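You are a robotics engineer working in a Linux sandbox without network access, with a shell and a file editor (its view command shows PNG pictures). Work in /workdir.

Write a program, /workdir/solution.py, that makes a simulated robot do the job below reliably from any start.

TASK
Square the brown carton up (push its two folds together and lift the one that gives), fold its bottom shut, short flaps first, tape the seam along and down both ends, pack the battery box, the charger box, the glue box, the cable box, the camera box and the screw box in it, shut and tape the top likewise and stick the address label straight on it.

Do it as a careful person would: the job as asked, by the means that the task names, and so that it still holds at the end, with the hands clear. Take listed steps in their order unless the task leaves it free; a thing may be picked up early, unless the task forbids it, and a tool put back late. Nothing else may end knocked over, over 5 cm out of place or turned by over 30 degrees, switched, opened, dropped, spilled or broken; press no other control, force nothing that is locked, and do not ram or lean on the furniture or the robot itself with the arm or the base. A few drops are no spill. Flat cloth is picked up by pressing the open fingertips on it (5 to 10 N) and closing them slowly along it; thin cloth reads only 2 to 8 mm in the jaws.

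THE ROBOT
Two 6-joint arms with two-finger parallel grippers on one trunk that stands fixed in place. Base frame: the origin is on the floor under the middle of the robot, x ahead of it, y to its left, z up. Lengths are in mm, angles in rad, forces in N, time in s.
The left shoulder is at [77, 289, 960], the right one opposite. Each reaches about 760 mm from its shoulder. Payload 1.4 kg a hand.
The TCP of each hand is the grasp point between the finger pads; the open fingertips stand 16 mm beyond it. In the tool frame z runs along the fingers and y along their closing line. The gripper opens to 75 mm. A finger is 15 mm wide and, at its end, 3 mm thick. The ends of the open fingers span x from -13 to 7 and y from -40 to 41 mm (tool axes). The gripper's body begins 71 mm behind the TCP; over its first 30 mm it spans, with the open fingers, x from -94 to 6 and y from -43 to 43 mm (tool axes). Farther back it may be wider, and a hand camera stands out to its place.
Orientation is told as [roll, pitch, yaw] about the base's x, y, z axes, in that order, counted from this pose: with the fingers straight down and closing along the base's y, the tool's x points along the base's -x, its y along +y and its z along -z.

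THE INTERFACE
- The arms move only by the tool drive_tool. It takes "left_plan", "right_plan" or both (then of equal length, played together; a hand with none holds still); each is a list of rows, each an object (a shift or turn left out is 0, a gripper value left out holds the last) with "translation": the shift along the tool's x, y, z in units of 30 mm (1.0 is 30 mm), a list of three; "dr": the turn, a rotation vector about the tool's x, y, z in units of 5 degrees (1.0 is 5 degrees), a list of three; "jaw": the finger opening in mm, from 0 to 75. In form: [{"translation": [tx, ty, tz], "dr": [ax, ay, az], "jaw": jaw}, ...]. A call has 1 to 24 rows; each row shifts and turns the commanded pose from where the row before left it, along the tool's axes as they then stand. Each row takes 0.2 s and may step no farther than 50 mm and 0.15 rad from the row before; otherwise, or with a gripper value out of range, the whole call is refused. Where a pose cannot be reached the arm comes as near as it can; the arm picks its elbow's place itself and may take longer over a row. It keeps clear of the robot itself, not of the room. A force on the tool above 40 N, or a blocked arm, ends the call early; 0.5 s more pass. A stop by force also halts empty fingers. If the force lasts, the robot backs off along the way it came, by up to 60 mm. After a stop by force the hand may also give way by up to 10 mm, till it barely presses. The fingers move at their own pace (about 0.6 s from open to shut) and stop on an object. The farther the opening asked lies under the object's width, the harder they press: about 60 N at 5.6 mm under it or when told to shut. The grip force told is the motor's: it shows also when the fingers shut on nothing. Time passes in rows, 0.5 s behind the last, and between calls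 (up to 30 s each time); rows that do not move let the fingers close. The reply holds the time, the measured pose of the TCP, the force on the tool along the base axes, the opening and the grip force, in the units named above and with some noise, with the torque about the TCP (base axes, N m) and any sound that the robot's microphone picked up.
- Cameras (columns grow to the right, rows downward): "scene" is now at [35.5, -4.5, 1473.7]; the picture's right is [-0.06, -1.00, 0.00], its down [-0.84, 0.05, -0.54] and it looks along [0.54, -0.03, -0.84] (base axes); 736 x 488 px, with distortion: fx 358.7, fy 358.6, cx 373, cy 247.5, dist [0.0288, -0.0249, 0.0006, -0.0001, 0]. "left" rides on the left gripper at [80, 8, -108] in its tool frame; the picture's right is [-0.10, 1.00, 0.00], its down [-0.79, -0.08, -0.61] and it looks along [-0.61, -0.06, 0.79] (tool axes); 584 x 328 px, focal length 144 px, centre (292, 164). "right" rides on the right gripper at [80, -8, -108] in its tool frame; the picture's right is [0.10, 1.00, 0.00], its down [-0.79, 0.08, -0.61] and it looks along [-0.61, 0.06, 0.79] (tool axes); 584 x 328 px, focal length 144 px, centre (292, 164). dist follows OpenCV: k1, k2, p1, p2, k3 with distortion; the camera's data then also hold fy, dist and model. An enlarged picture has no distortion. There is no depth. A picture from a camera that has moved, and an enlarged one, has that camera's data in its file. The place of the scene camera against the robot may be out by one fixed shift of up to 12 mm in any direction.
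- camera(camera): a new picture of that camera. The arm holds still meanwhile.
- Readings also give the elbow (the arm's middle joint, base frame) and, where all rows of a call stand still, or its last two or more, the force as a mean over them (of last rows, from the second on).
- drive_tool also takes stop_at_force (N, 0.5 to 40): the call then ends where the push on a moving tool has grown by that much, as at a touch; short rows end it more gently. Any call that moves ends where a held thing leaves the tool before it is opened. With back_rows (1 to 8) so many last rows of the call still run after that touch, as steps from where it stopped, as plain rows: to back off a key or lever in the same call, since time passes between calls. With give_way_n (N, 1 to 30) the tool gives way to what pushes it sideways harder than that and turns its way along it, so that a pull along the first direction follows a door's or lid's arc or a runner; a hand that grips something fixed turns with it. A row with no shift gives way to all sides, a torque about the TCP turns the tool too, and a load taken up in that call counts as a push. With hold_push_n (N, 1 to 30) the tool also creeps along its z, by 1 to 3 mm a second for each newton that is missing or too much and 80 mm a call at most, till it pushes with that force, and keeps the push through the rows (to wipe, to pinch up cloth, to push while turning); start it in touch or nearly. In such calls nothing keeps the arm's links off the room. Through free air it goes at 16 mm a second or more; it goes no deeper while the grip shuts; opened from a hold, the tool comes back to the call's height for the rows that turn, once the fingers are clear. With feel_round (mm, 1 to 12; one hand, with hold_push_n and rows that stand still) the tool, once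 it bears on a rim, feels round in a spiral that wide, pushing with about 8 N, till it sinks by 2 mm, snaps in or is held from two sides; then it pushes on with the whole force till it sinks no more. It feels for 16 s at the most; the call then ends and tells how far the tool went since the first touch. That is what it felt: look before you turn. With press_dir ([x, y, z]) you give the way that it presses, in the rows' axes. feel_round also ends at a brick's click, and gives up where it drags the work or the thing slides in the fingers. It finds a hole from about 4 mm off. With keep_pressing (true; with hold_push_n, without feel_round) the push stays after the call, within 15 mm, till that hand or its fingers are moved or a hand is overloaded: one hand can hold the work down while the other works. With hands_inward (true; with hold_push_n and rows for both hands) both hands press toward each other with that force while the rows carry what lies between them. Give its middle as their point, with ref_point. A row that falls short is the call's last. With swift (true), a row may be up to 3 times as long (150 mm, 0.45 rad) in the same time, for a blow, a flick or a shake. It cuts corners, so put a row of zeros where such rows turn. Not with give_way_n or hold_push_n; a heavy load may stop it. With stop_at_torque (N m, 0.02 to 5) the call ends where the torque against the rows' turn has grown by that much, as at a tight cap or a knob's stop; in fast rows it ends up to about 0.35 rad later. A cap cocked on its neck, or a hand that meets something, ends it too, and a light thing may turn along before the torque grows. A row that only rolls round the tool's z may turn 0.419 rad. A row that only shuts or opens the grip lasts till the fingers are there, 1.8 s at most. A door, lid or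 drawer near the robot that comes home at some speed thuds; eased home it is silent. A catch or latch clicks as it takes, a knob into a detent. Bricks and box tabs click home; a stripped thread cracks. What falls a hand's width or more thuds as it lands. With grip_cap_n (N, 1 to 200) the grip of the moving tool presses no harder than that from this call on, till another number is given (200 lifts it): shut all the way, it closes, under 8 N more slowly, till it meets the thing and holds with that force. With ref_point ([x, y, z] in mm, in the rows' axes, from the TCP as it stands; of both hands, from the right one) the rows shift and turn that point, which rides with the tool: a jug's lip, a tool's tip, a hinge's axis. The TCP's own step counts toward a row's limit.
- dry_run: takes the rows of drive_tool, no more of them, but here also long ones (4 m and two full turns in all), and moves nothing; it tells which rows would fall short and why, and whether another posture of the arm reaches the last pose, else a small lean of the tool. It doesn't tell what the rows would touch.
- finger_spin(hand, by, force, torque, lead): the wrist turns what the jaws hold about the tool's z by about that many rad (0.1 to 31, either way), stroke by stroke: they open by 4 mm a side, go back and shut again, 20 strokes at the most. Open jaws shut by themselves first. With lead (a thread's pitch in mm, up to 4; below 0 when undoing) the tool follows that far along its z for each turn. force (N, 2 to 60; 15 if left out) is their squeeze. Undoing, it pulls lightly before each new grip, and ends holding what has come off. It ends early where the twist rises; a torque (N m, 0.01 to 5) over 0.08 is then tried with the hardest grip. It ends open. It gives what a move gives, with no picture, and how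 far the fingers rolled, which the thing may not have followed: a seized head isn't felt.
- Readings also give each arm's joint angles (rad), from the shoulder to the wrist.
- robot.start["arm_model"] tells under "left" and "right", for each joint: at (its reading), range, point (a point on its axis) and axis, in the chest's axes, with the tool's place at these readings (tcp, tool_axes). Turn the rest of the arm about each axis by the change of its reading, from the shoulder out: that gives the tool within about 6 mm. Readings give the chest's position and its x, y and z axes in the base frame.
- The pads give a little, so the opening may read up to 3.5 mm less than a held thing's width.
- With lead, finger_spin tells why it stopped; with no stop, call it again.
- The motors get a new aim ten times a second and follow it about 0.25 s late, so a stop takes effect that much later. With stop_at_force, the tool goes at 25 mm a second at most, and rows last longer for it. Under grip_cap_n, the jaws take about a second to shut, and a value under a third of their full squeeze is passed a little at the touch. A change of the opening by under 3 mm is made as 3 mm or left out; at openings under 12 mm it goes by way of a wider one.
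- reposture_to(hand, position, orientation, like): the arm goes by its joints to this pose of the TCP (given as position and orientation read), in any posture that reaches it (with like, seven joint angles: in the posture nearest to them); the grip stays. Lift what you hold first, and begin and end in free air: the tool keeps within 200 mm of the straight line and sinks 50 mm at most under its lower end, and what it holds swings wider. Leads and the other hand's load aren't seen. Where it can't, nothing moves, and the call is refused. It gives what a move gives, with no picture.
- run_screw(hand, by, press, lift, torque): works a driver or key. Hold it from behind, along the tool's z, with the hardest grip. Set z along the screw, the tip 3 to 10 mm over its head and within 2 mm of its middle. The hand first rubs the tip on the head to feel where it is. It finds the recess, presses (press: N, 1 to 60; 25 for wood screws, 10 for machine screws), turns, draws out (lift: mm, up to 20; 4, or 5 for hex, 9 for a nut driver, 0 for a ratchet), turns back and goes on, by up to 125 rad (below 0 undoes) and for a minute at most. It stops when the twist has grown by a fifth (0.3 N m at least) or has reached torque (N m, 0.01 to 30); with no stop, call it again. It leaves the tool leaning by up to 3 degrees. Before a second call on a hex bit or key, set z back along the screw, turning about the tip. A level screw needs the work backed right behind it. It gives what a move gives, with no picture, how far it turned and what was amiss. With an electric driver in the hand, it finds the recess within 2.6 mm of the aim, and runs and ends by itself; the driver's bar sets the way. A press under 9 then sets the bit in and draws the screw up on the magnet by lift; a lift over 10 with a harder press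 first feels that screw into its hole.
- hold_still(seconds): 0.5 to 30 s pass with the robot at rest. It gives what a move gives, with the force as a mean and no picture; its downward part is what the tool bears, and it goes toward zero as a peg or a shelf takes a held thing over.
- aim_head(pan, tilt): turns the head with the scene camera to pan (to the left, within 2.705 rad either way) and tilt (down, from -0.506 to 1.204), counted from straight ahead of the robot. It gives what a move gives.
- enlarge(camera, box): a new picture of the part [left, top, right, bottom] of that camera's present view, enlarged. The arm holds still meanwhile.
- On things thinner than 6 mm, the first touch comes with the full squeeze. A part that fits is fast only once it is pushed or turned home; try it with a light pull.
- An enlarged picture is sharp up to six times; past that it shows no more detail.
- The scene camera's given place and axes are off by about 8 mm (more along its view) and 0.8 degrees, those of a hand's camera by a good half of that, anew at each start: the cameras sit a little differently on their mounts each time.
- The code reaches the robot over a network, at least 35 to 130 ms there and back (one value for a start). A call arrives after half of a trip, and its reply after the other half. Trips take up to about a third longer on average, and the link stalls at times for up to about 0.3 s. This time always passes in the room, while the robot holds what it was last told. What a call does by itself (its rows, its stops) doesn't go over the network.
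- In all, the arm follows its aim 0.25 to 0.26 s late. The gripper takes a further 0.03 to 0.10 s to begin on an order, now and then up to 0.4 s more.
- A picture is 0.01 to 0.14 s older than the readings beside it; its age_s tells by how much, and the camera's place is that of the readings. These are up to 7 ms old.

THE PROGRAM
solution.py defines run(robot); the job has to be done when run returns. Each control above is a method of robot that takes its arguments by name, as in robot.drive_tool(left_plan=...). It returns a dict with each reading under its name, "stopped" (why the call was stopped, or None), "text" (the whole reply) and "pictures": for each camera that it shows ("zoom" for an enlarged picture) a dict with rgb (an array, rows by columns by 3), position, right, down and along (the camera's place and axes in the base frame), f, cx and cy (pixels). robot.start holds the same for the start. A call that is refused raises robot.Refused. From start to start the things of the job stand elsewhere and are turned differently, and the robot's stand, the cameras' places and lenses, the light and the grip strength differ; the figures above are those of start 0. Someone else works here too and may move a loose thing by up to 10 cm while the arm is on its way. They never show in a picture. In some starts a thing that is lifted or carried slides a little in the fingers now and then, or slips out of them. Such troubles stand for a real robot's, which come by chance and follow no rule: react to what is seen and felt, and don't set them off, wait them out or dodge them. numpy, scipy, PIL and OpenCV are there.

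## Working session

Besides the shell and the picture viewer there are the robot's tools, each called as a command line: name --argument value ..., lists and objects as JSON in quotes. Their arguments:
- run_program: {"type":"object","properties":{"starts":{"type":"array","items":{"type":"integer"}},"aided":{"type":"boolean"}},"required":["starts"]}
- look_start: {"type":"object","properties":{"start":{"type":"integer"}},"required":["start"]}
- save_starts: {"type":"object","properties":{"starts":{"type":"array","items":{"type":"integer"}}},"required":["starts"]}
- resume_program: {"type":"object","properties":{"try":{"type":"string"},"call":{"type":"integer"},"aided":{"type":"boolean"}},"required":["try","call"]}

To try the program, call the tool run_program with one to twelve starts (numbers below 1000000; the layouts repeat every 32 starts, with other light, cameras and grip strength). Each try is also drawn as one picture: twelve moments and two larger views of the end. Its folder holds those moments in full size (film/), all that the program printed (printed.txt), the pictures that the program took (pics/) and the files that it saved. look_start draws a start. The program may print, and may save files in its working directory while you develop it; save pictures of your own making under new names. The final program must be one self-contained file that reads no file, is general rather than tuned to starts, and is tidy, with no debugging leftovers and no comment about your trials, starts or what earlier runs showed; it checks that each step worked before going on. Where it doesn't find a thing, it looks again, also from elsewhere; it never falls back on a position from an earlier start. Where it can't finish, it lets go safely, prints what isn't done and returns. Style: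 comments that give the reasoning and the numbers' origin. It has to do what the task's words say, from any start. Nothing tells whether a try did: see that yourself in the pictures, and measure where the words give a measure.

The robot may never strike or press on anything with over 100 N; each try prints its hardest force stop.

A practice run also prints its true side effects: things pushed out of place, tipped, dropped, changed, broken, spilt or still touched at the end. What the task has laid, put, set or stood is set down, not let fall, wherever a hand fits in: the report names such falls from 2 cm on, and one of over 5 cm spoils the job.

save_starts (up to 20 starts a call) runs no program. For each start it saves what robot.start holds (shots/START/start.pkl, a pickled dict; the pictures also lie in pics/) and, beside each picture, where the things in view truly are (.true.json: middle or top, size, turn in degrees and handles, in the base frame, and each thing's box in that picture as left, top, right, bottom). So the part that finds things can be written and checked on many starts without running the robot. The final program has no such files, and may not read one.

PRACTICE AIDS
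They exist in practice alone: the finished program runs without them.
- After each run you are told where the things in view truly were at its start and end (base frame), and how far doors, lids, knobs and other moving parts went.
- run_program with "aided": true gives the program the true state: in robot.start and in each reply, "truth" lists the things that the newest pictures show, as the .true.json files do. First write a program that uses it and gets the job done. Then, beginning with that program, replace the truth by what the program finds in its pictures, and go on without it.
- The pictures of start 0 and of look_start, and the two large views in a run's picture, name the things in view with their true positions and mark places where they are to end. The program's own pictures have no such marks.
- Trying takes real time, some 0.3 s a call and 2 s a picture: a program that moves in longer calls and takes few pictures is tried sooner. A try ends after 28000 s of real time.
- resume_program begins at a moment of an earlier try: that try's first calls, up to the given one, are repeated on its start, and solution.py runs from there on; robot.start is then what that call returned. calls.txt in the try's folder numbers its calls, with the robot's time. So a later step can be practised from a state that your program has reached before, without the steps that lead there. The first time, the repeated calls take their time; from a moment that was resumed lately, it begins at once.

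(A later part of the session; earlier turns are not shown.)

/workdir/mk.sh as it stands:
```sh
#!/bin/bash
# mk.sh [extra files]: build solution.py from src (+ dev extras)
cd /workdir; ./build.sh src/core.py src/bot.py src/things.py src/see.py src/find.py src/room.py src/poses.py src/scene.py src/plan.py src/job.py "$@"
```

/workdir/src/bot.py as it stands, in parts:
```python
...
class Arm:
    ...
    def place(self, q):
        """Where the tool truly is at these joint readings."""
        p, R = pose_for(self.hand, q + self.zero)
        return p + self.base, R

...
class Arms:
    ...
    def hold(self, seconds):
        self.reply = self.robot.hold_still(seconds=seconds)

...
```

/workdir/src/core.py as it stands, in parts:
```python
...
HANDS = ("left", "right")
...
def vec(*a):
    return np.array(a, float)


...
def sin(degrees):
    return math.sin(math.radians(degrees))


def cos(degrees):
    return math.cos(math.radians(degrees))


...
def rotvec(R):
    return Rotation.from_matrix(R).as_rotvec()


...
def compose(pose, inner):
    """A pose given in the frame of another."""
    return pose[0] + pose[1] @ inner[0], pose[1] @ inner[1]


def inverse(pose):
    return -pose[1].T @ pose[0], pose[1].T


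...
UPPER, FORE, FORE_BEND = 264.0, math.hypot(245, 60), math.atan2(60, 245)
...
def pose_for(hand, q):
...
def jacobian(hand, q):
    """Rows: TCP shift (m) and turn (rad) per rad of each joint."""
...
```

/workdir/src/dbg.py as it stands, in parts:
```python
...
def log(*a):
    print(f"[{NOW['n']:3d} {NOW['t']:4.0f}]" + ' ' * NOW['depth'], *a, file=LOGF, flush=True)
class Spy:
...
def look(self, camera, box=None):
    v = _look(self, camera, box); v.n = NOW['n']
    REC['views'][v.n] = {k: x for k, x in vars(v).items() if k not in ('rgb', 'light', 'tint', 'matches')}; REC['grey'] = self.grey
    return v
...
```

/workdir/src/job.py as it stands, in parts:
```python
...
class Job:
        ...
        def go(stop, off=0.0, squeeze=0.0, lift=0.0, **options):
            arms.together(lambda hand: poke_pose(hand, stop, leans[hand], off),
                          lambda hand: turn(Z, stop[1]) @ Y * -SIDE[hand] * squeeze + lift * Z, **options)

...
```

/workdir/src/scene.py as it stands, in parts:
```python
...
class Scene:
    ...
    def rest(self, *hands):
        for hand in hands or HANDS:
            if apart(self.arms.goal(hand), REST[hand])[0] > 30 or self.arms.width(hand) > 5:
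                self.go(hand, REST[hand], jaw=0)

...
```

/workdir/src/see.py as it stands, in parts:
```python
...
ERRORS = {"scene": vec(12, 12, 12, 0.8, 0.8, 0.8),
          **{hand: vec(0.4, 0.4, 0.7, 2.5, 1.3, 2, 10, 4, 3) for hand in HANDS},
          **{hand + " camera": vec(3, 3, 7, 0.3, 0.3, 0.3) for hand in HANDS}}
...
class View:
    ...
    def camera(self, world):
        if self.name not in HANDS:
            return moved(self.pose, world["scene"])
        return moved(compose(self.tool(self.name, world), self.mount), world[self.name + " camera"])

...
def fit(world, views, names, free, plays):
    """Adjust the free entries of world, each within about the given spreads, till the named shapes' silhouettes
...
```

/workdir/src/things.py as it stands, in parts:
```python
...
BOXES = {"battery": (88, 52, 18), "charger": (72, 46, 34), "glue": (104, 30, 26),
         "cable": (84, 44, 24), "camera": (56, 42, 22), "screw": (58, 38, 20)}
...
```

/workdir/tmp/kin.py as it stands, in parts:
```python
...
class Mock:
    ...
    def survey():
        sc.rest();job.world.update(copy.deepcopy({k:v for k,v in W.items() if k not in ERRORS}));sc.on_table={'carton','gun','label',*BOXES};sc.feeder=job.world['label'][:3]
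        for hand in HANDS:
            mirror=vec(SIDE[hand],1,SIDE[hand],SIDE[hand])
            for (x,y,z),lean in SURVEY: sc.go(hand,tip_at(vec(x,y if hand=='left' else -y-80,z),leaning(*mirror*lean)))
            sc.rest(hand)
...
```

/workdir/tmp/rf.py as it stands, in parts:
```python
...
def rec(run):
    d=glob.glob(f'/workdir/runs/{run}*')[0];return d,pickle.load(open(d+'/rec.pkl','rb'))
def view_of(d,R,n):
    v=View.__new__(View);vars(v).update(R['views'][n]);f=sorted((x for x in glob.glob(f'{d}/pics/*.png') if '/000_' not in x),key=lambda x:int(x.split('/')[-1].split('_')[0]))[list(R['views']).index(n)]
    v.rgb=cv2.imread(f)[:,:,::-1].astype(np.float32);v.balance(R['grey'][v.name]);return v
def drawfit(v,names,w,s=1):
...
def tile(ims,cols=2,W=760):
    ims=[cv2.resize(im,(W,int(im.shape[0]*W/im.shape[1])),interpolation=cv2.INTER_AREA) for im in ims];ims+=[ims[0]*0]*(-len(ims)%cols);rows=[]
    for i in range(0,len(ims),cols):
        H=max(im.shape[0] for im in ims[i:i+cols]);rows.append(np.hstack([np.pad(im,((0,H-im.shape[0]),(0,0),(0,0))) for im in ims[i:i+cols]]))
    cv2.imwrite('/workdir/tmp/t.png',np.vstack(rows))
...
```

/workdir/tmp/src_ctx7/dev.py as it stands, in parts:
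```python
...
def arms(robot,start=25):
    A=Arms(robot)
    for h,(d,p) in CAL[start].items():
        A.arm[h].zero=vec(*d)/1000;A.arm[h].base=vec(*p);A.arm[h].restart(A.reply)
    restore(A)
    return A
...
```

View /workdir/tmp/t.png

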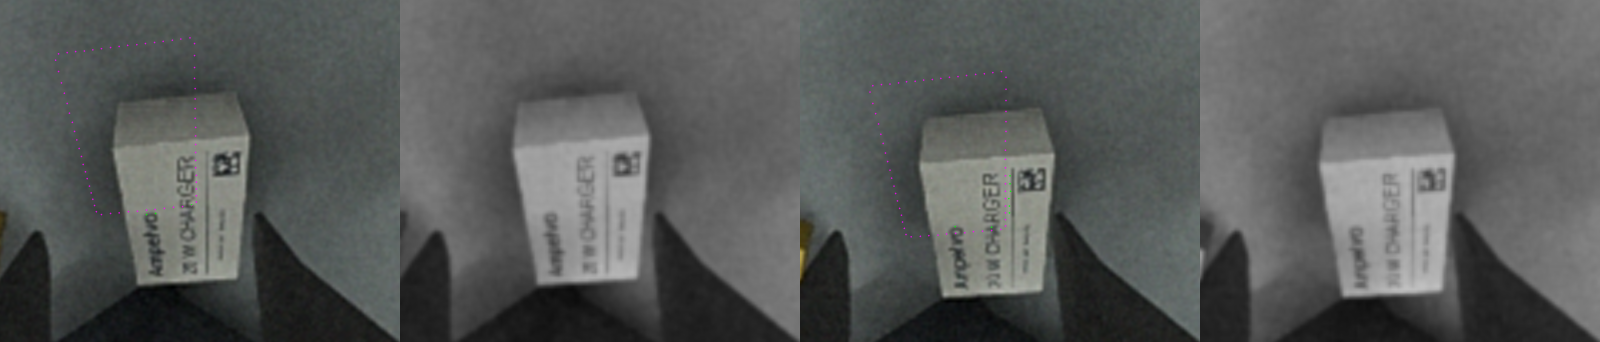

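```bash
cd /workdir && cat > tmp/x.py <<'E'
__name__='x'
exec(open('/workdir/tmp/rf.py').read())
ims=[]
d,R=rec('062_start25')
_,w,vs,names,free,plays,share,after=[f for f in R['fits'] if f[0]==42][0]
v=view_of(d,R,42);marks=['carton',*BOXES,'fingers']
print(np.degrees(v.q['left']),v.mount[0],w['left'],w['left camera'])
ims.append(drawfit(v,marks,w,2))
for k in (8,10,12,14,16,18,20,22):
    u=view_of(d,R,k);print(np.degrees(u.q['left']),u.mount[0])
    if k in (14,18,20): ims.append(drawfit(u,marks,w,2))
tile(ims,2,800)
E
python3 tmp/x.py; sed -n '/take charger/,/FIT/p' runs/062_start25/log.txt | head -4
```

```text
[  4.9  69.3  28.6  67.3  85.1 -34.2] [  78.5    8.2 -107.8] [-0.2  0.3 -0.1  4.4 -1.  -0.9  7.7  0.6 -2.2] [ 0.3 -1.4  6.5 -0.6 -0.2 -0.2]
[ 10.   11.3 107.8  61.5  90.1 -10. ] [  78.4    7.8 -107.3]
[20.9 25.4 93.  57.  89.  61. ] [  79.     6.8 -107.3]
[ 40.9  27.1  86.2  56.9  91.1 -64.1] [  79.5    9.2 -107.3]
[ 50.2  37.1  74.8  45.5 116.7   5.2] [  78.9    8.  -106.9]
[ 16.9  21.9  98.1  59.6  53.8 -36.2] [  79.4    8.8 -107.4]
[ 34.9   6.8 144.3 -35.7  85.1 -92.2] [  80.3    7.5 -106.6]
[37.3 24.3 92.7 75.  91.5 22.3] [  78.7    8.  -107.5]
[ 16.6  13.7 116.4  18.7  55.6  18.7] [  79.1    8.6 -107. ]
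[ 40   79]   > take charger
[ 41   88]    m20 l:[597 261 815] lag[-8  4 -1] P[0 0 0] w70 
[ 42   88]    FIT charger 0.00 [42] [603.2 272.9 -31.7] | true [601.0, 267.0, 757.0] 140.0 tilt 0 @42
[ 46   94]   > take charger
```

View /workdir/tmp/t.png

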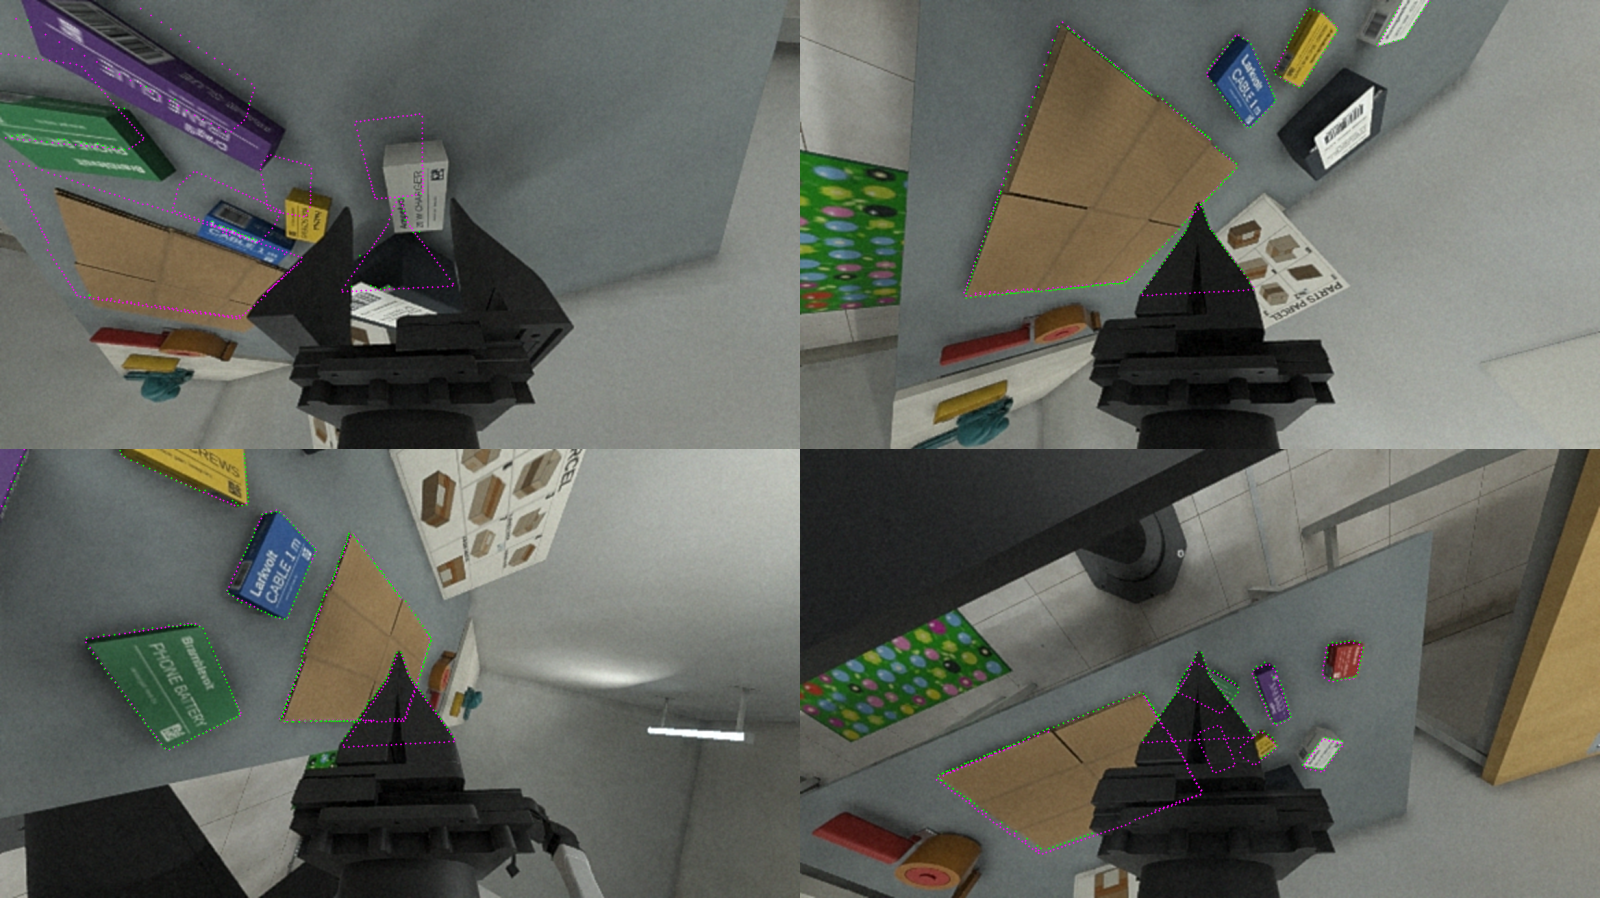

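```bash
cd /workdir && cat > tmp/x.py <<'E'
__name__='x'
exec(open('/workdir/tmp/rf.py').read())
import copy,json
d,R=rec('062_start25')
for call in (42,48,54,60,69):
  _,w0,vs,names,free,plays,share,after=[f for f in R['fits'] if f[0]==call][0]
  v=view_of(d,R,call);marks=['carton',*BOXES];w=copy.deepcopy(w0)
  w['left camera']=w0['left camera'].copy()
  keep=ERRORS.pop('left camera')
  best=max(((fit(t:={**w,'left camera':w['left camera']+vec(0,0,0,a,b,0)},[v],marks,{'left camera':vec(10,10,10,5,5,5)},(30,20,10,5)),t) for a in (-6,0,6) for b in (-4,0,4)),key=lambda x:x[0])
  ERRORS['left camera']=keep
  p0,R0=v.camera(w0);p1,R1=v.camera(best[1])
  J=jacobian('left',v.q['left']);rv=rotvec(R1@R0.T)
  print(call,np.degrees(v.q['left']),'%.2f'%best[0],'shift',p1-p0,'turn',np.degrees(rv),'wrist joints',np.degrees(np.linalg.solve(J[3:,3:],rv)),'mount rot',np.degrees(rotvec(v.mount[1].T@view_of(d,R,8).mount[1])))
E
python3 tmp/x.py; cat runs/062_start25/pics/054_left.json; sed -n 41,43p runs/062_start25/calls.txt
```

```text
42 [  4.9  69.3  28.6  67.3  85.1 -34.2] 0.95 shift [-18.4   1.5 -17.7] turn [ 0.7  4.1 -0.1] wrist joints [ 4.2  0.3 -0.2] mount rot [ 0.3 -0.1 -0.1]
48 [  4.8  71.1  24.4  69.2  85.2 -34.4] 0.94 shift [-23.5   1.6 -23.1] turn [ 0.8  5.4 -0.2] wrist joints [ 5.5  0.2 -0.3] mount rot [ 0.3 -0.2 -0.2]
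54 [  4.6  69.4  29.2  67.8  85.  -34.5] 0.94 shift [-17.3   1.2 -14.7] turn [ 0.5  3.3 -0.2] wrist joints [ 3.3  0.2 -0.3] mount rot [-0.3  0.2  0.2]
60 [  4.8  69.4  29.4  67.5  85.5 -34.2] 0.94 shift [-16.7   1.  -14.9] turn [ 0.5  3.4 -0.3] wrist joints [ 3.5  0.1 -0.3] mount rot [-0.3  0.1  0.2]
69 [  4.8  72.6  22.   71.1  85.1 -34.1] 0.89 shift [-27.7   2.2 -25.4] turn [ 0.8  6.1 -0.2] wrist joints [ 6.2  0.2 -0.3] mount rot [ 0.1 -0.  -0. ]
{"position": [523.9, 330.5, 919.9], "right": [0.6989, 0.7082, 0.1001], "down": [0.3784, -0.4848, 0.7885], "along": [0.6069, -0.5133, -0.6068], "f": 143.5, "cx": 292.0, "cy": 164.0, "age_s": 0.031}41 88.2 s drive_tool
42 88.3 s camera
43 93.2 s drive_tool
```

```bash
cd /workdir && cat > tmp/x.py <<'E'
__name__='x'
exec(open('/workdir/tmp/rf.py').read())
for run in ('062_start25','062_start19','062_start26'):
  d,R=rec(run)
  for n,v in R['views'].items():
    if v['name'] in HANDS and (n>40 or n<11):
        h=v['name'];a=compose(v['pose'],inverse(v['mount']));b=pose_for(h,v['q'][h])
        print(run,n,h,np.degrees(v['q'][h]),a[0]-b[0],np.degrees(rotvec(a[1]@b[1].T)))
E
python3 tmp/x.py | awk 'NR<8 || NR>15'; grep -v ' m[0-9]' runs/062_start19/log.txt | cut -c1-200 | sed -n 28,60p
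```

```text
062_start25 8 left [ 10.   11.3 107.8  61.5  90.1 -10. ] [-0.4  0.3  0. ] [-0.   0.   0.2]
062_start25 10 left [20.9 25.4 93.  57.  89.  61. ] [ 0.   0.1 -0.1] [ 0. -0. -0.]
062_start25 42 left [  4.9  69.3  28.6  67.3  85.1 -34.2] [-0.3  0.1 -0.4] [0.1 0.1 0.1]
062_start25 48 left [  4.8  71.1  24.4  69.2  85.2 -34.4] [ 0.1 -0.1 -0.1] [ 0.  -0.1 -0. ]
062_start25 54 left [  4.6  69.4  29.2  67.8  85.  -34.5] [ 0.  -0.1 -0.2] [-0.  0. -0.]
062_start25 60 left [  4.8  69.4  29.4  67.5  85.5 -34.2] [-0.3 -0.1 -0.6] [-0.   0.1 -0.1]
062_start25 69 left [  4.8  72.6  22.   71.1  85.1 -34.1] [ 0.2 -0.4 -0.1] [ 0.   0.  -0.1]
062_start19 10 left [20.8 25.  93.5 56.8 88.7 60.7] [-0.1 -0.3 -0.1] [-0. -0.  0.]
062_start19 42 left [ 31.7  28.5 107.6  43.8  91.3   0.9] [-0.6  0.  -0.4] [ 0.1  0.1 -0.1]
062_start19 57 left [-19.3  27.3 110.   42.5  90.9 -65.6] [ 0.3 -0.3 -0.1] [-0.1 -0.  -0. ]
062_start19 59 left [20.6 64.6 49.9 24.8 94.7 -7.4] [-0.   0.6 -0.7] [0.  0.1 0. ]
062_start19 75 left [ -2.7   7.7 146.8 -15.1  98.5  -2.8] [-0.4  0.1 -0.3] [ 0.1  0.1 -0. ]
062_start19 77 right [-20.1  43.6  79.1  55.8  88.6 -43.2] [ 0.1 -0.4 -0.2] [ 0.  -0.1 -0. ]
062_start19 94 right [-34.9  52.1  64.5  61.7  89.3 -58.5] [-0.  -0.7  0. ] [ 0. -0. -0.]
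062_start19 114 left [ 66.   36.  116.6 -10.2 109.  -37. ] [-0.1 -0.3 -0.2] [-0.  0. -0.]
062_start19 150 left [ 11.5  25.7 126.7 -20.5  59.3  12.8] [-0.3  0.1 -0.2] [-0.   0.1 -0. ]
062_start19 151 right [ -4.9  30.1 114.5   0.1  41.9 -12.9] [-0.1  0.4 -0.6] [0.  0.1 0. ]
062_start19 169 left [ 17.3  25.2 158.7 -72.7  65.6   8.2] [-0.2 -0.  -0.1] [0.  0.1 0. ]
062_start19 170 right [ -8.6  27.6 160.2 -76.1  38.2  -8.1] [-0.3 -0.3  0.3] [ 0. -0. -0.]
062_start19 231 left [ 11.    8.2 132.8  -3.4  51.8   3.2] [0.4 0.2 0.3] [-0.  -0.1  0. ]
062_start19 232 right [ -3.7 -12.  161.  -27.1  49.6  -0.9] [0.1 0.5 0.2] [ 0.  -0.1  0. ]
062_start19 250 right [-42.7  42.8  81.   54.4  89.1 114.4] [ 0.1  0.4 -0. ] [ 0.1 -0.   0.1]
062_start19 271 right [-12.   28.5 101.  -41.3  34.9  21.3] [ 0.1 -0.5 -0.7] [ 0.   0.1 -0. ]
062_start26 8 left [  9.7  10.8 107.9  61.4  89.4 -10.9] [-0.3 -0.2 -0.2] [ 0.  0. -0.]
062_start26 10 left [20.8 25.3 92.7 57.3 88.9 60.7] [-0.2 -0.1 -0.3] [ 0.   0.1 -0. ]
062_start26 42 left [ 38.3  17.6 122.9  40.5  89.  -38.5] [-0.3  0.2 -0.2] [ 0.1  0.  -0. ]
062_start26 57 left [-10.6  -7.5 151.   37.2  89.3 -97.9] [-0.4  0.1 -0.1] [-0.   0.1 -0. ]
062_start26 59 left [21.4 42.3 84.4 54.3 88.9 27.9] [-0.4  0.  -0.4] [-0.   0.1 -0.1]
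062_start26 76 left [-19.3  19.7 121.2  39.7  89.3 -17.3] [ 0.1 -0.2 -0.3] [-0.1  0.  -0.1]
062_start26 78 left [ 45.5  23.6 115.1  42.   88.7  78. ] [ 0.1 -0.  -0.1] [ 0.  -0.1  0.1]
062_start26 93 left [-13.   34.7  97.5  48.3  89.2 -10.7] [ 0.4 -0.1  0.4] [-0.  -0.1 -0. ]
062_start26 95 right [-48.   46.2  73.6  57.   91.8 -54.1] [-0.1 -0.1  0.4] [-0.1  0.  -0. ]
062_start26 110 right [-46.8  57.6  53.9  65.3  92.3 -67.9] [ 0.3 -0.   0.3] [ 0. -0. -0.]
062_start26 112 left [ 5.1 68.1 38.1 82.2 82.9 44.1] [-0.2  0.1 -0.1] [0.  0.1 0.1]
062_start26 127 left [ 0.3 42.5 86.6 61.9 89.5  2.7] [-0.4 -0.4  0. ] [-0.  0. -0.]
062_start26 147 left [ 69.8  42.1 107.1  -9.1 100.7 -40.1] [-0.2 -0.1 -0.1] [0. 0. 0.]
062_start26 185 left [ 23.6  35.7 109.  -12.3  59.   17.7] [ 0.2  0.4 -0.1] [-0. -0. -0.]
062_start26 186 right [-23.2  21.3 126.7   3.9  40.9 -21.7] [ 0.1 -0.1  0.3] [ 0.1 -0.  -0. ]
062_start26 196 left [ 23.8  35.8 108.8 -12.5  59.2  17.6] [0.1 0.1 0.2] [-0.1  0.   0. ]
062_start26 197 right [-23.8  22.1 125.8   4.7  40.3 -22.5] [0.  0.  0.1] [ 0.   0.1 -0.1]
062_start26 207 left [ 23.   35.5 109.5 -12.5  58.7  17.2] [0.2 0.2 0.3] [-0.1  0.  -0.1]
062_start26 208 right [-22.7  21.7 126.2   3.8  40.9 -20.8] [ 0.2 -0.   0.6] [-0.  -0.1  0. ]
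[ 40   78] > make_room
[ 40   78]  > park battery
[ 40   78]   > take battery
[ 42   87]    FIT battery 1.00 [42] [329.6 136.7 -29.9] | true [333.0, 139.0, 749.0] -29.0 tilt 0 @42
[ 49   95]   > put left [359. 450. -45.]
[ 57  106]    FIT battery 1.00 [57] [357.2 446.9 -45.2] | true [360.0, 448.0, 749.0] -44.0 tilt 0 @57
[ 57  106]  > park camera
[ 57  106]   > take camera
[ 59  110]    FIT camera 1.00 [59] [670.6  96.2  60.8] | true [673.0, 101.0, 751.0] -119.0 tilt 0 @59
[ 66  118]   > put left [404. 345.  90.]
[ 75  131]    FIT camera 0.88 [75] [400.6 342.8  91.1] | true [404.0, 344.0, 751.0] -88.0 tilt 0 @75
[ 75  131]  > park gun
[ 75  131]   > take gun
[ 77  135]    FIT gun 0.68 [77] [ 495.  -428.    19.7] | true [505.0, -426.0, 769.0] 20.0 tilt 0 @77
[ 86  144]   > put right [ 469. -548.   20.]
[ 94  153]    FIT gun 0.56 [94] [ 469.1 -549.1   19.8] | true [478.0, -547.0, 769.0] 20.0 tilt 0 @94
[ 94  153] ===== square the carton up
[ 97  159] FIT carton 0.96 [97] [474.1 -26.4  14.6   2.    0.    0.    0.    0.    0.    0.    0.    0.    0. ] | true inside [439.0, -35.0, 828.0] -75.0 
[ 97  159] > slide_flat [470. -60.   0.]
[111  191] FIT carton 0.96 [111] [471.8 -57.4   1.8   2.    0.    0.    0.    0.    0.    0.    0.    0.    0. ] | true inside [435.0, -56.0, 828.0] -88.0 rb=-0 
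[111  191] > square_once
[111  191]  > hold_ledge
[114  198]   FIT carton 0.78 [114] [476.  -59.8   1.7   2.    0.    0.    0.    0.    0.    0.    0.    0.    0. ] | true inside [435.0, -56.0, 828.0] -88.0 lb=0 fb=0 lw=2 bb=0 rb=-0 rw=2 
[133  223]  FIT carton 0.80 [133] [478.1 -51.3   2.6  35.1   0.    0.    0.    0.    0.    0.    0.    0.    0. ] | true inside [441.0, -50.0, 828.0] -87.0 lb=-0 fb=-0 lw=35 bb=0 rb=-0 rw=35 
[146  269] FIT carton 0.83 [146] [479.5 -46.6   3.4  92.5   0.8   0.    0.4   2.4   0.5  -0.1   1.1   0.    0. ] | true inside [444.0, -47.0, 829.0] -86.0 
[146  269] ===== turn its bottom up
[147  269] FIT carton 0.91 [147] [480.3 -47.3   3.5  92.8   0.6   0.    0.4   1.3   0.6   0.3   1.1   0.    0. ] | true inside [444.0, -47.0, 829.0] -86.0 
[147  269] > carry
[151  277]  FIT carton 0.52 [150, 151] [482.8 -45.2   3.   91.9   0.6   0.    0.4   1.3   0.6   0.3   1.1   0.    0. ] | true inside [444.0, -47.0, 829.0] -86.0 lb=-0 lw=93 lt=0 rb=-0 rw=93 rt=-0 
[166  299] FIT carton 0.95 [166] [399.7 -51.5   0.7  89.9   0.6  -0.3   0.5   1.2   0.4   0.4   1.1   0.    0. ] | true inside [363.0, -49.0, 828.0] -89.0 rb=-0 
[166  299] > carry
[170  309]  FIT carton 0.52 [169, 170] [399.4 -48.9   0.7  89.8   0.6  -0.3   0.5   1.2   0.4   0.4   1.1   0.    0. ] | true inside [363.0, -49.0, 828.0] -89.0 lb=-0 lw=90 lt=0 rb=-0 rw=90 rt=-0 
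[188  338] FIT carton 0.70 [188] [398.4 -49.8   1.2  88.    0.4   1.4  -0.2   1.2  -0.4  -1.7   0.9  -0.2   1. ] | true inside [405.0, -46.0, 921.0] -88.0 rb=-0 
```

```bash
cd /workdir
cat > tmp/e_bend.py <<'E'
def run(robot):
    robot=Spy(robot);job=Job(robot);sc=job.scene;sc.survey();REC['world']=copy.deepcopy(job.world);REC['probe']=[]
    for hand in HANDS:
        for bend in (70,50,40,32,26,20,14):
            b=math.radians(bend);al=math.atan2(FORE*math.sin(b),UPPER+FORE*math.cos(b));q1=math.radians(70)-al
            q=vec(0.5,q1,b+FORE_BEND,math.radians(70)-(q1+b+FORE_BEND-math.pi/2),math.pi/2,0)
            sc.go(hand,job.arms.arm[hand].place(q));job.arms.hold(0.5);REC['probe'].append((hand,bend,sc.look(hand).n))
        sc.rest(hand)
    REC['truth']=TRUTH;pickle.dump(REC,open('rec.pkl','wb'))
E
./mk.sh src/dbg.py tmp/e_bend.py
```

```text
(no output)
```

run_program --starts '[25,14,4]' --aided true

```text
start 25: the program ran to its end; ended at 132 s after 86 calls; force stops 0; side effects: none; picture: runs/063_start25/film.png
truly, at the start (base frame, mm): battery box middle [387.0, 116.0, 749.0], turned -144.0 degrees; brown carton inside top [445.0, -105.0, 828.0], turned -90.0 degrees; charger box middle [601.0, 267.0, 757.0], turned 140.0 degrees; glue box middle [444.0, 211.0, 753.0], turned -178.0 degrees; cable box middle [515.0, 85.0, 752.0], turned -2.0 degrees; camera box middle [432.0, 336.0, 751.0], turned -15.0 degrees; screw box middle [550.0, 158.0, 750.0], turned -67.0 degrees; address label middle [665.0, 150.0, 815.0], turned -90.0 degrees; brown carton left bottom flap middle [400.0, -70.0, 749.0], turned to 0.0 degrees (shut 90.0, open 0.0); brown carton front bottom flap middle [396.0, -105.0, 742.0], turned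 to 0.0 degrees (shut 90.0, open 0.0); brown carton left wall middle [490.0, -70.0, 749.0], turned to 2.0 degrees (shut 90.0, open 0.0); brown carton back bottom flap middle [396.0, -275.0, 752.0], turned to 0.0 degrees (shut 90.0, open 0.0); brown carton back wall middle [490.0, -275.0, 752.0], turned to 178.0 degrees (shut 90.0, open 0.0); brown carton left top flap middle [580.0, -70.0, 749.0], turned to 0.0 degrees (shut 90.0, open 0.0); brown carton front top flap middle [584.0, -105.0, 742.0], turned to 0.0 degrees (shut 90.0, open 0.0); brown carton back top flap middle [584.0, -275.0, 752.0], turned to 0.0 degrees (shut 90.0, open 0.0)
truly, at the end (base frame, mm): brown carton middle [490.0, -105.0, 742.0], turned -90.0 degrees; battery box middle [387.0, 116.0, 749.0], turned -144.0 degrees; brown carton inside top [445.0, -105.0, 828.0], turned -90.0 degrees; charger box middle [601.0, 267.0, 757.0], turned 140.0 degrees; glue box middle [444.0, 211.0, 753.0], turned -178.0 degrees; cable box middle [515.0, 85.0, 752.0], turned -2.0 degrees; camera box middle [432.0, 336.0, 751.0], turned -15.0 degrees; screw box middle [550.0, 158.0, 750.0], turned -67.0 degrees; address label middle [665.0, 150.0, 815.0], turned -90.0 degrees; brown carton right bottom flap middle [400.0, -310.0, 745.0], turned to -0.0 degrees (shut 90.0, open 0.0); brown carton back bottom flap middle [396.0, -275.0, 752.0], turned to 0.0 degrees (shut 90.0, open 0.0); red tape gun middle [499.0, -573.0, 769.0], turned 5.0 degrees
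truly, parts that move: brown carton left bottom flap turns from 90 (shut) to 0 (open) degrees: 0 at the start, 0 to 0 on the way, 0 at the end; brown carton front bottom flap turns from 90 (shut) to 0 (open) degrees: 0 at the start, 0 to 0 on the way, 0 at the end; brown carton left wall turns from 90 (shut) to 0 (open) degrees: 2 at the start, 2 to 2 on the way, 2 at the end; brown carton back bottom flap turns from 90 (shut) to 0 (open) degrees: 0 at the start, 0 to 0 on the way, 0 at the end; brown carton back wall turns from 90 (shut) to 0 (open) degrees: 178 at the start, 178 to 178 on the way, 178 at the end; brown carton left top flap turns from 90 (shut) to 0 (open) degrees: 0 at the start, 0 to 0 on the way, 0 at the end; brown carton front top flap turns from 90 (shut) to 0 (open) degrees: 0 at the start, 0 to 0 on the way, 0 at the end; brown carton back top flap turns from 90 (shut) to 0 (open) degrees: 0 at the start, 0 to 0 on the way, 0 at the end

start 14: the program ran to its end; ended at 136 s after 86 calls; force stops 0; side effects: none; picture: runs/063_start14/film.png
truly, at the start (base frame, mm): battery box middle [285.0, -15.0, 749.0], turned 2.0 degrees; brown carton inside top [345.0, -205.0, 828.0], turned -90.0 degrees; charger box middle [240.0, 65.0, 757.0], turned -93.0 degrees; glue box middle [343.0, 63.0, 753.0], turned 13.0 degrees; cable box middle [415.0, -15.0, 752.0], turned -2.0 degrees; camera box middle [421.0, 141.0, 751.0], turned 111.0 degrees; screw box middle [286.0, 201.0, 750.0], turned 6.0 degrees; address label middle [565.0, 50.0, 815.0], turned -90.0 degrees; brown carton left bottom flap middle [300.0, -170.0, 749.0], turned to 0.0 degrees (shut 90.0, open 0.0); brown carton front bottom flap middle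 [296.0, -205.0, 742.0], turned to 0.0 degrees (shut 90.0, open 0.0); brown carton left wall middle [390.0, -170.0, 749.0], turned to 2.0 degrees (shut 90.0, open 0.0); brown carton back bottom flap middle [296.0, -375.0, 752.0], turned to 0.0 degrees (shut 90.0, open 0.0); brown carton left top flap middle [480.0, -170.0, 749.0], turned to 0.0 degrees (shut 90.0, open 0.0); brown carton front top flap middle [484.0, -205.0, 742.0], turned to 0.0 degrees (shut 90.0, open 0.0); brown carton back wall middle [390.0, -375.0, 752.0], turned to 178.0 degrees (shut 90.0, open 0.0); label feeder middle [591.0, 50.0, 777.0], turned -90.0 degrees
truly, at the end (base frame, mm): brown carton middle [390.0, -205.0, 742.0], turned -90.0 degrees; battery box middle [285.0, -15.0, 749.0], turned 2.0 degrees; brown carton inside top [345.0, -205.0, 828.0], turned -90.0 degrees; charger box middle [240.0, 65.0, 757.0], turned -93.0 degrees; glue box middle [343.0, 63.0, 753.0], turned 13.0 degrees; cable box middle [415.0, -15.0, 752.0], turned -2.0 degrees; camera box middle [421.0, 141.0, 751.0], turned 111.0 degrees; screw box middle [286.0, 201.0, 750.0], turned 6.0 degrees; address label middle [565.0, 50.0, 815.0], turned -90.0 degrees; brown carton back bottom flap middle [296.0, -375.0, 752.0], turned to 0.0 degrees (shut 90.0, open 0.0); red tape gun middle [399.0, -673.0, 769.0], turned 5.0 degrees; brown carton back wall middle [390.0, -375.0, 752.0], turned to 178.0 degrees (shut 90.0, open 0.0); brown carton back top flap middle [484.0, -375.0, 752.0], turned to 0.0 degrees (shut 90.0, open 0.0); brown carton front bottom flap middle [296.0, -205.0, 742.0], turned to 0.0 degrees (shut 90.0, open 0.0)
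truly, parts that move: brown carton left bottom flap turns from 90 (shut) to 0 (open) degrees: 0 at the start, 0 to 0 on the way, 0 at the end; brown carton front bottom flap turns from 90 (shut) to 0 (open) degrees: 0 at the start, 0 to 0 on the way, 0 at the end; brown carton left wall turns from 90 (shut) to 0 (open) degrees: 2 at the start, 2 to 2 on the way, 2 at the end; brown carton back bottom flap turns from 90 (shut) to 0 (open) degrees: 0 at the start, 0 to 0 on the way, 0 at the end; brown carton left top flap turns from 90 (shut) to 0 (open) degrees: 0 at the start, 0 to 0 on the way, 0 at the end; brown carton front top flap turns from 90 (shut) to 0 (open) degrees: 0 at the start, 0 to 0 on the way, 0 at the end; brown carton back wall turns from 90 (shut) to 0 (open) degrees: 178 at the start, 178 to 178 on the way, 178 at the end; brown carton back top flap turns from 90 (shut) to 0 (open) degrees: 0 at the start, 0 to 0 on the way, 0 at the end

start 4: the program ran to its end; ended at 129 s after 86 calls; force stops 0; side effects: none; picture: runs/063_start4/film.png
truly, at the start (base frame, mm): battery box middle [385.0, -65.0, 749.0], turned 2.0 degrees; brown carton inside top [484.0, -221.0, 828.0], turned -90.0 degrees; charger box middle [469.0, -19.0, 757.0], turned 85.0 degrees; glue box middle [373.0, 155.0, 753.0], turned 14.0 degrees; cable box middle [545.0, -24.0, 752.0], turned 69.0 degrees; camera box middle [480.0, 163.0, 751.0], turned -36.0 degrees; screw box middle [622.0, 127.0, 750.0], turned 40.0 degrees; address label middle [665.0, 0.0, 815.0], turned -90.0 degrees; brown carton front bottom flap middle [435.0, -221.0, 742.0], turned to 0.0 degrees (shut 90.0, open 0.0); brown carton left bottom flap middle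 [439.0, -186.0, 749.0], turned to 0.0 degrees (shut 90.0, open 0.0); brown carton back bottom flap middle [435.0, -391.0, 752.0], turned to 0.0 degrees (shut 90.0, open 0.0); brown carton left wall middle [529.0, -186.0, 749.0], turned to 2.0 degrees (shut 90.0, open 0.0); brown carton back wall middle [528.0, -391.0, 752.0], turned to 178.0 degrees (shut 90.0, open 0.0); brown carton left top flap middle [619.0, -186.0, 749.0], turned to 0.0 degrees (shut 90.0, open 0.0); brown carton front top flap middle [623.0, -221.0, 742.0], turned to 0.0 degrees (shut 90.0, open 0.0); brown carton back top flap middle [622.0, -391.0, 752.0], turned to 0.0 degrees (shut 90.0, open 0.0)
truly, at the end (base frame, mm): brown carton middle [529.0, -221.0, 742.0], turned -90.0 degrees; battery box middle [385.0, -65.0, 749.0], turned 2.0 degrees; brown carton inside top [484.0, -221.0, 828.0], turned -90.0 degrees; charger box middle [469.0, -19.0, 757.0], turned 85.0 degrees; glue box middle [373.0, 155.0, 753.0], turned 14.0 degrees; cable box middle [545.0, -24.0, 752.0], turned 69.0 degrees; camera box middle [480.0, 163.0, 751.0], turned -36.0 degrees; screw box middle [622.0, 127.0, 750.0], turned 40.0 degrees; address label middle [665.0, 0.0, 815.0], turned -90.0 degrees; brown carton right bottom flap middle [438.0, -426.0, 745.0], turned to -0.0 degrees (shut 90.0, open 0.0); brown carton back bottom flap middle [435.0, -391.0, 752.0], turned to 0.0 degrees (shut 90.0, open 0.0)
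truly, parts that move: brown carton front bottom flap turns from 90 (shut) to 0 (open) degrees: 0 at the start, 0 to 0 on the way, 0 at the end; brown carton left bottom flap turns from 90 (shut) to 0 (open) degrees: 0 at the start, 0 to 0 on the way, 0 at the end; brown carton back bottom flap turns from 90 (shut) to 0 (open) degrees: 0 at the start, 0 to 0 on the way, 0 at the end; brown carton left wall turns from 90 (shut) to 0 (open) degrees: 2 at the start, 2 to 2 on the way, 2 at the end; brown carton back wall turns from 90 (shut) to 0 (open) degrees: 178 at the start, 178 to 178 on the way, 178 at the end; brown carton left top flap turns from 90 (shut) to 0 (open) degrees: 0 at the start, 0 to 0 on the way, 0 at the end; brown carton front top flap turns from 90 (shut) to 0 (open) degrees: 0 at the start, 0 to 0 on the way, 0 at the end; brown carton back top flap turns from 90 (shut) to 0 (open) degrees: 0 at the start, 0 to 0 on the way, 0 at the end
```

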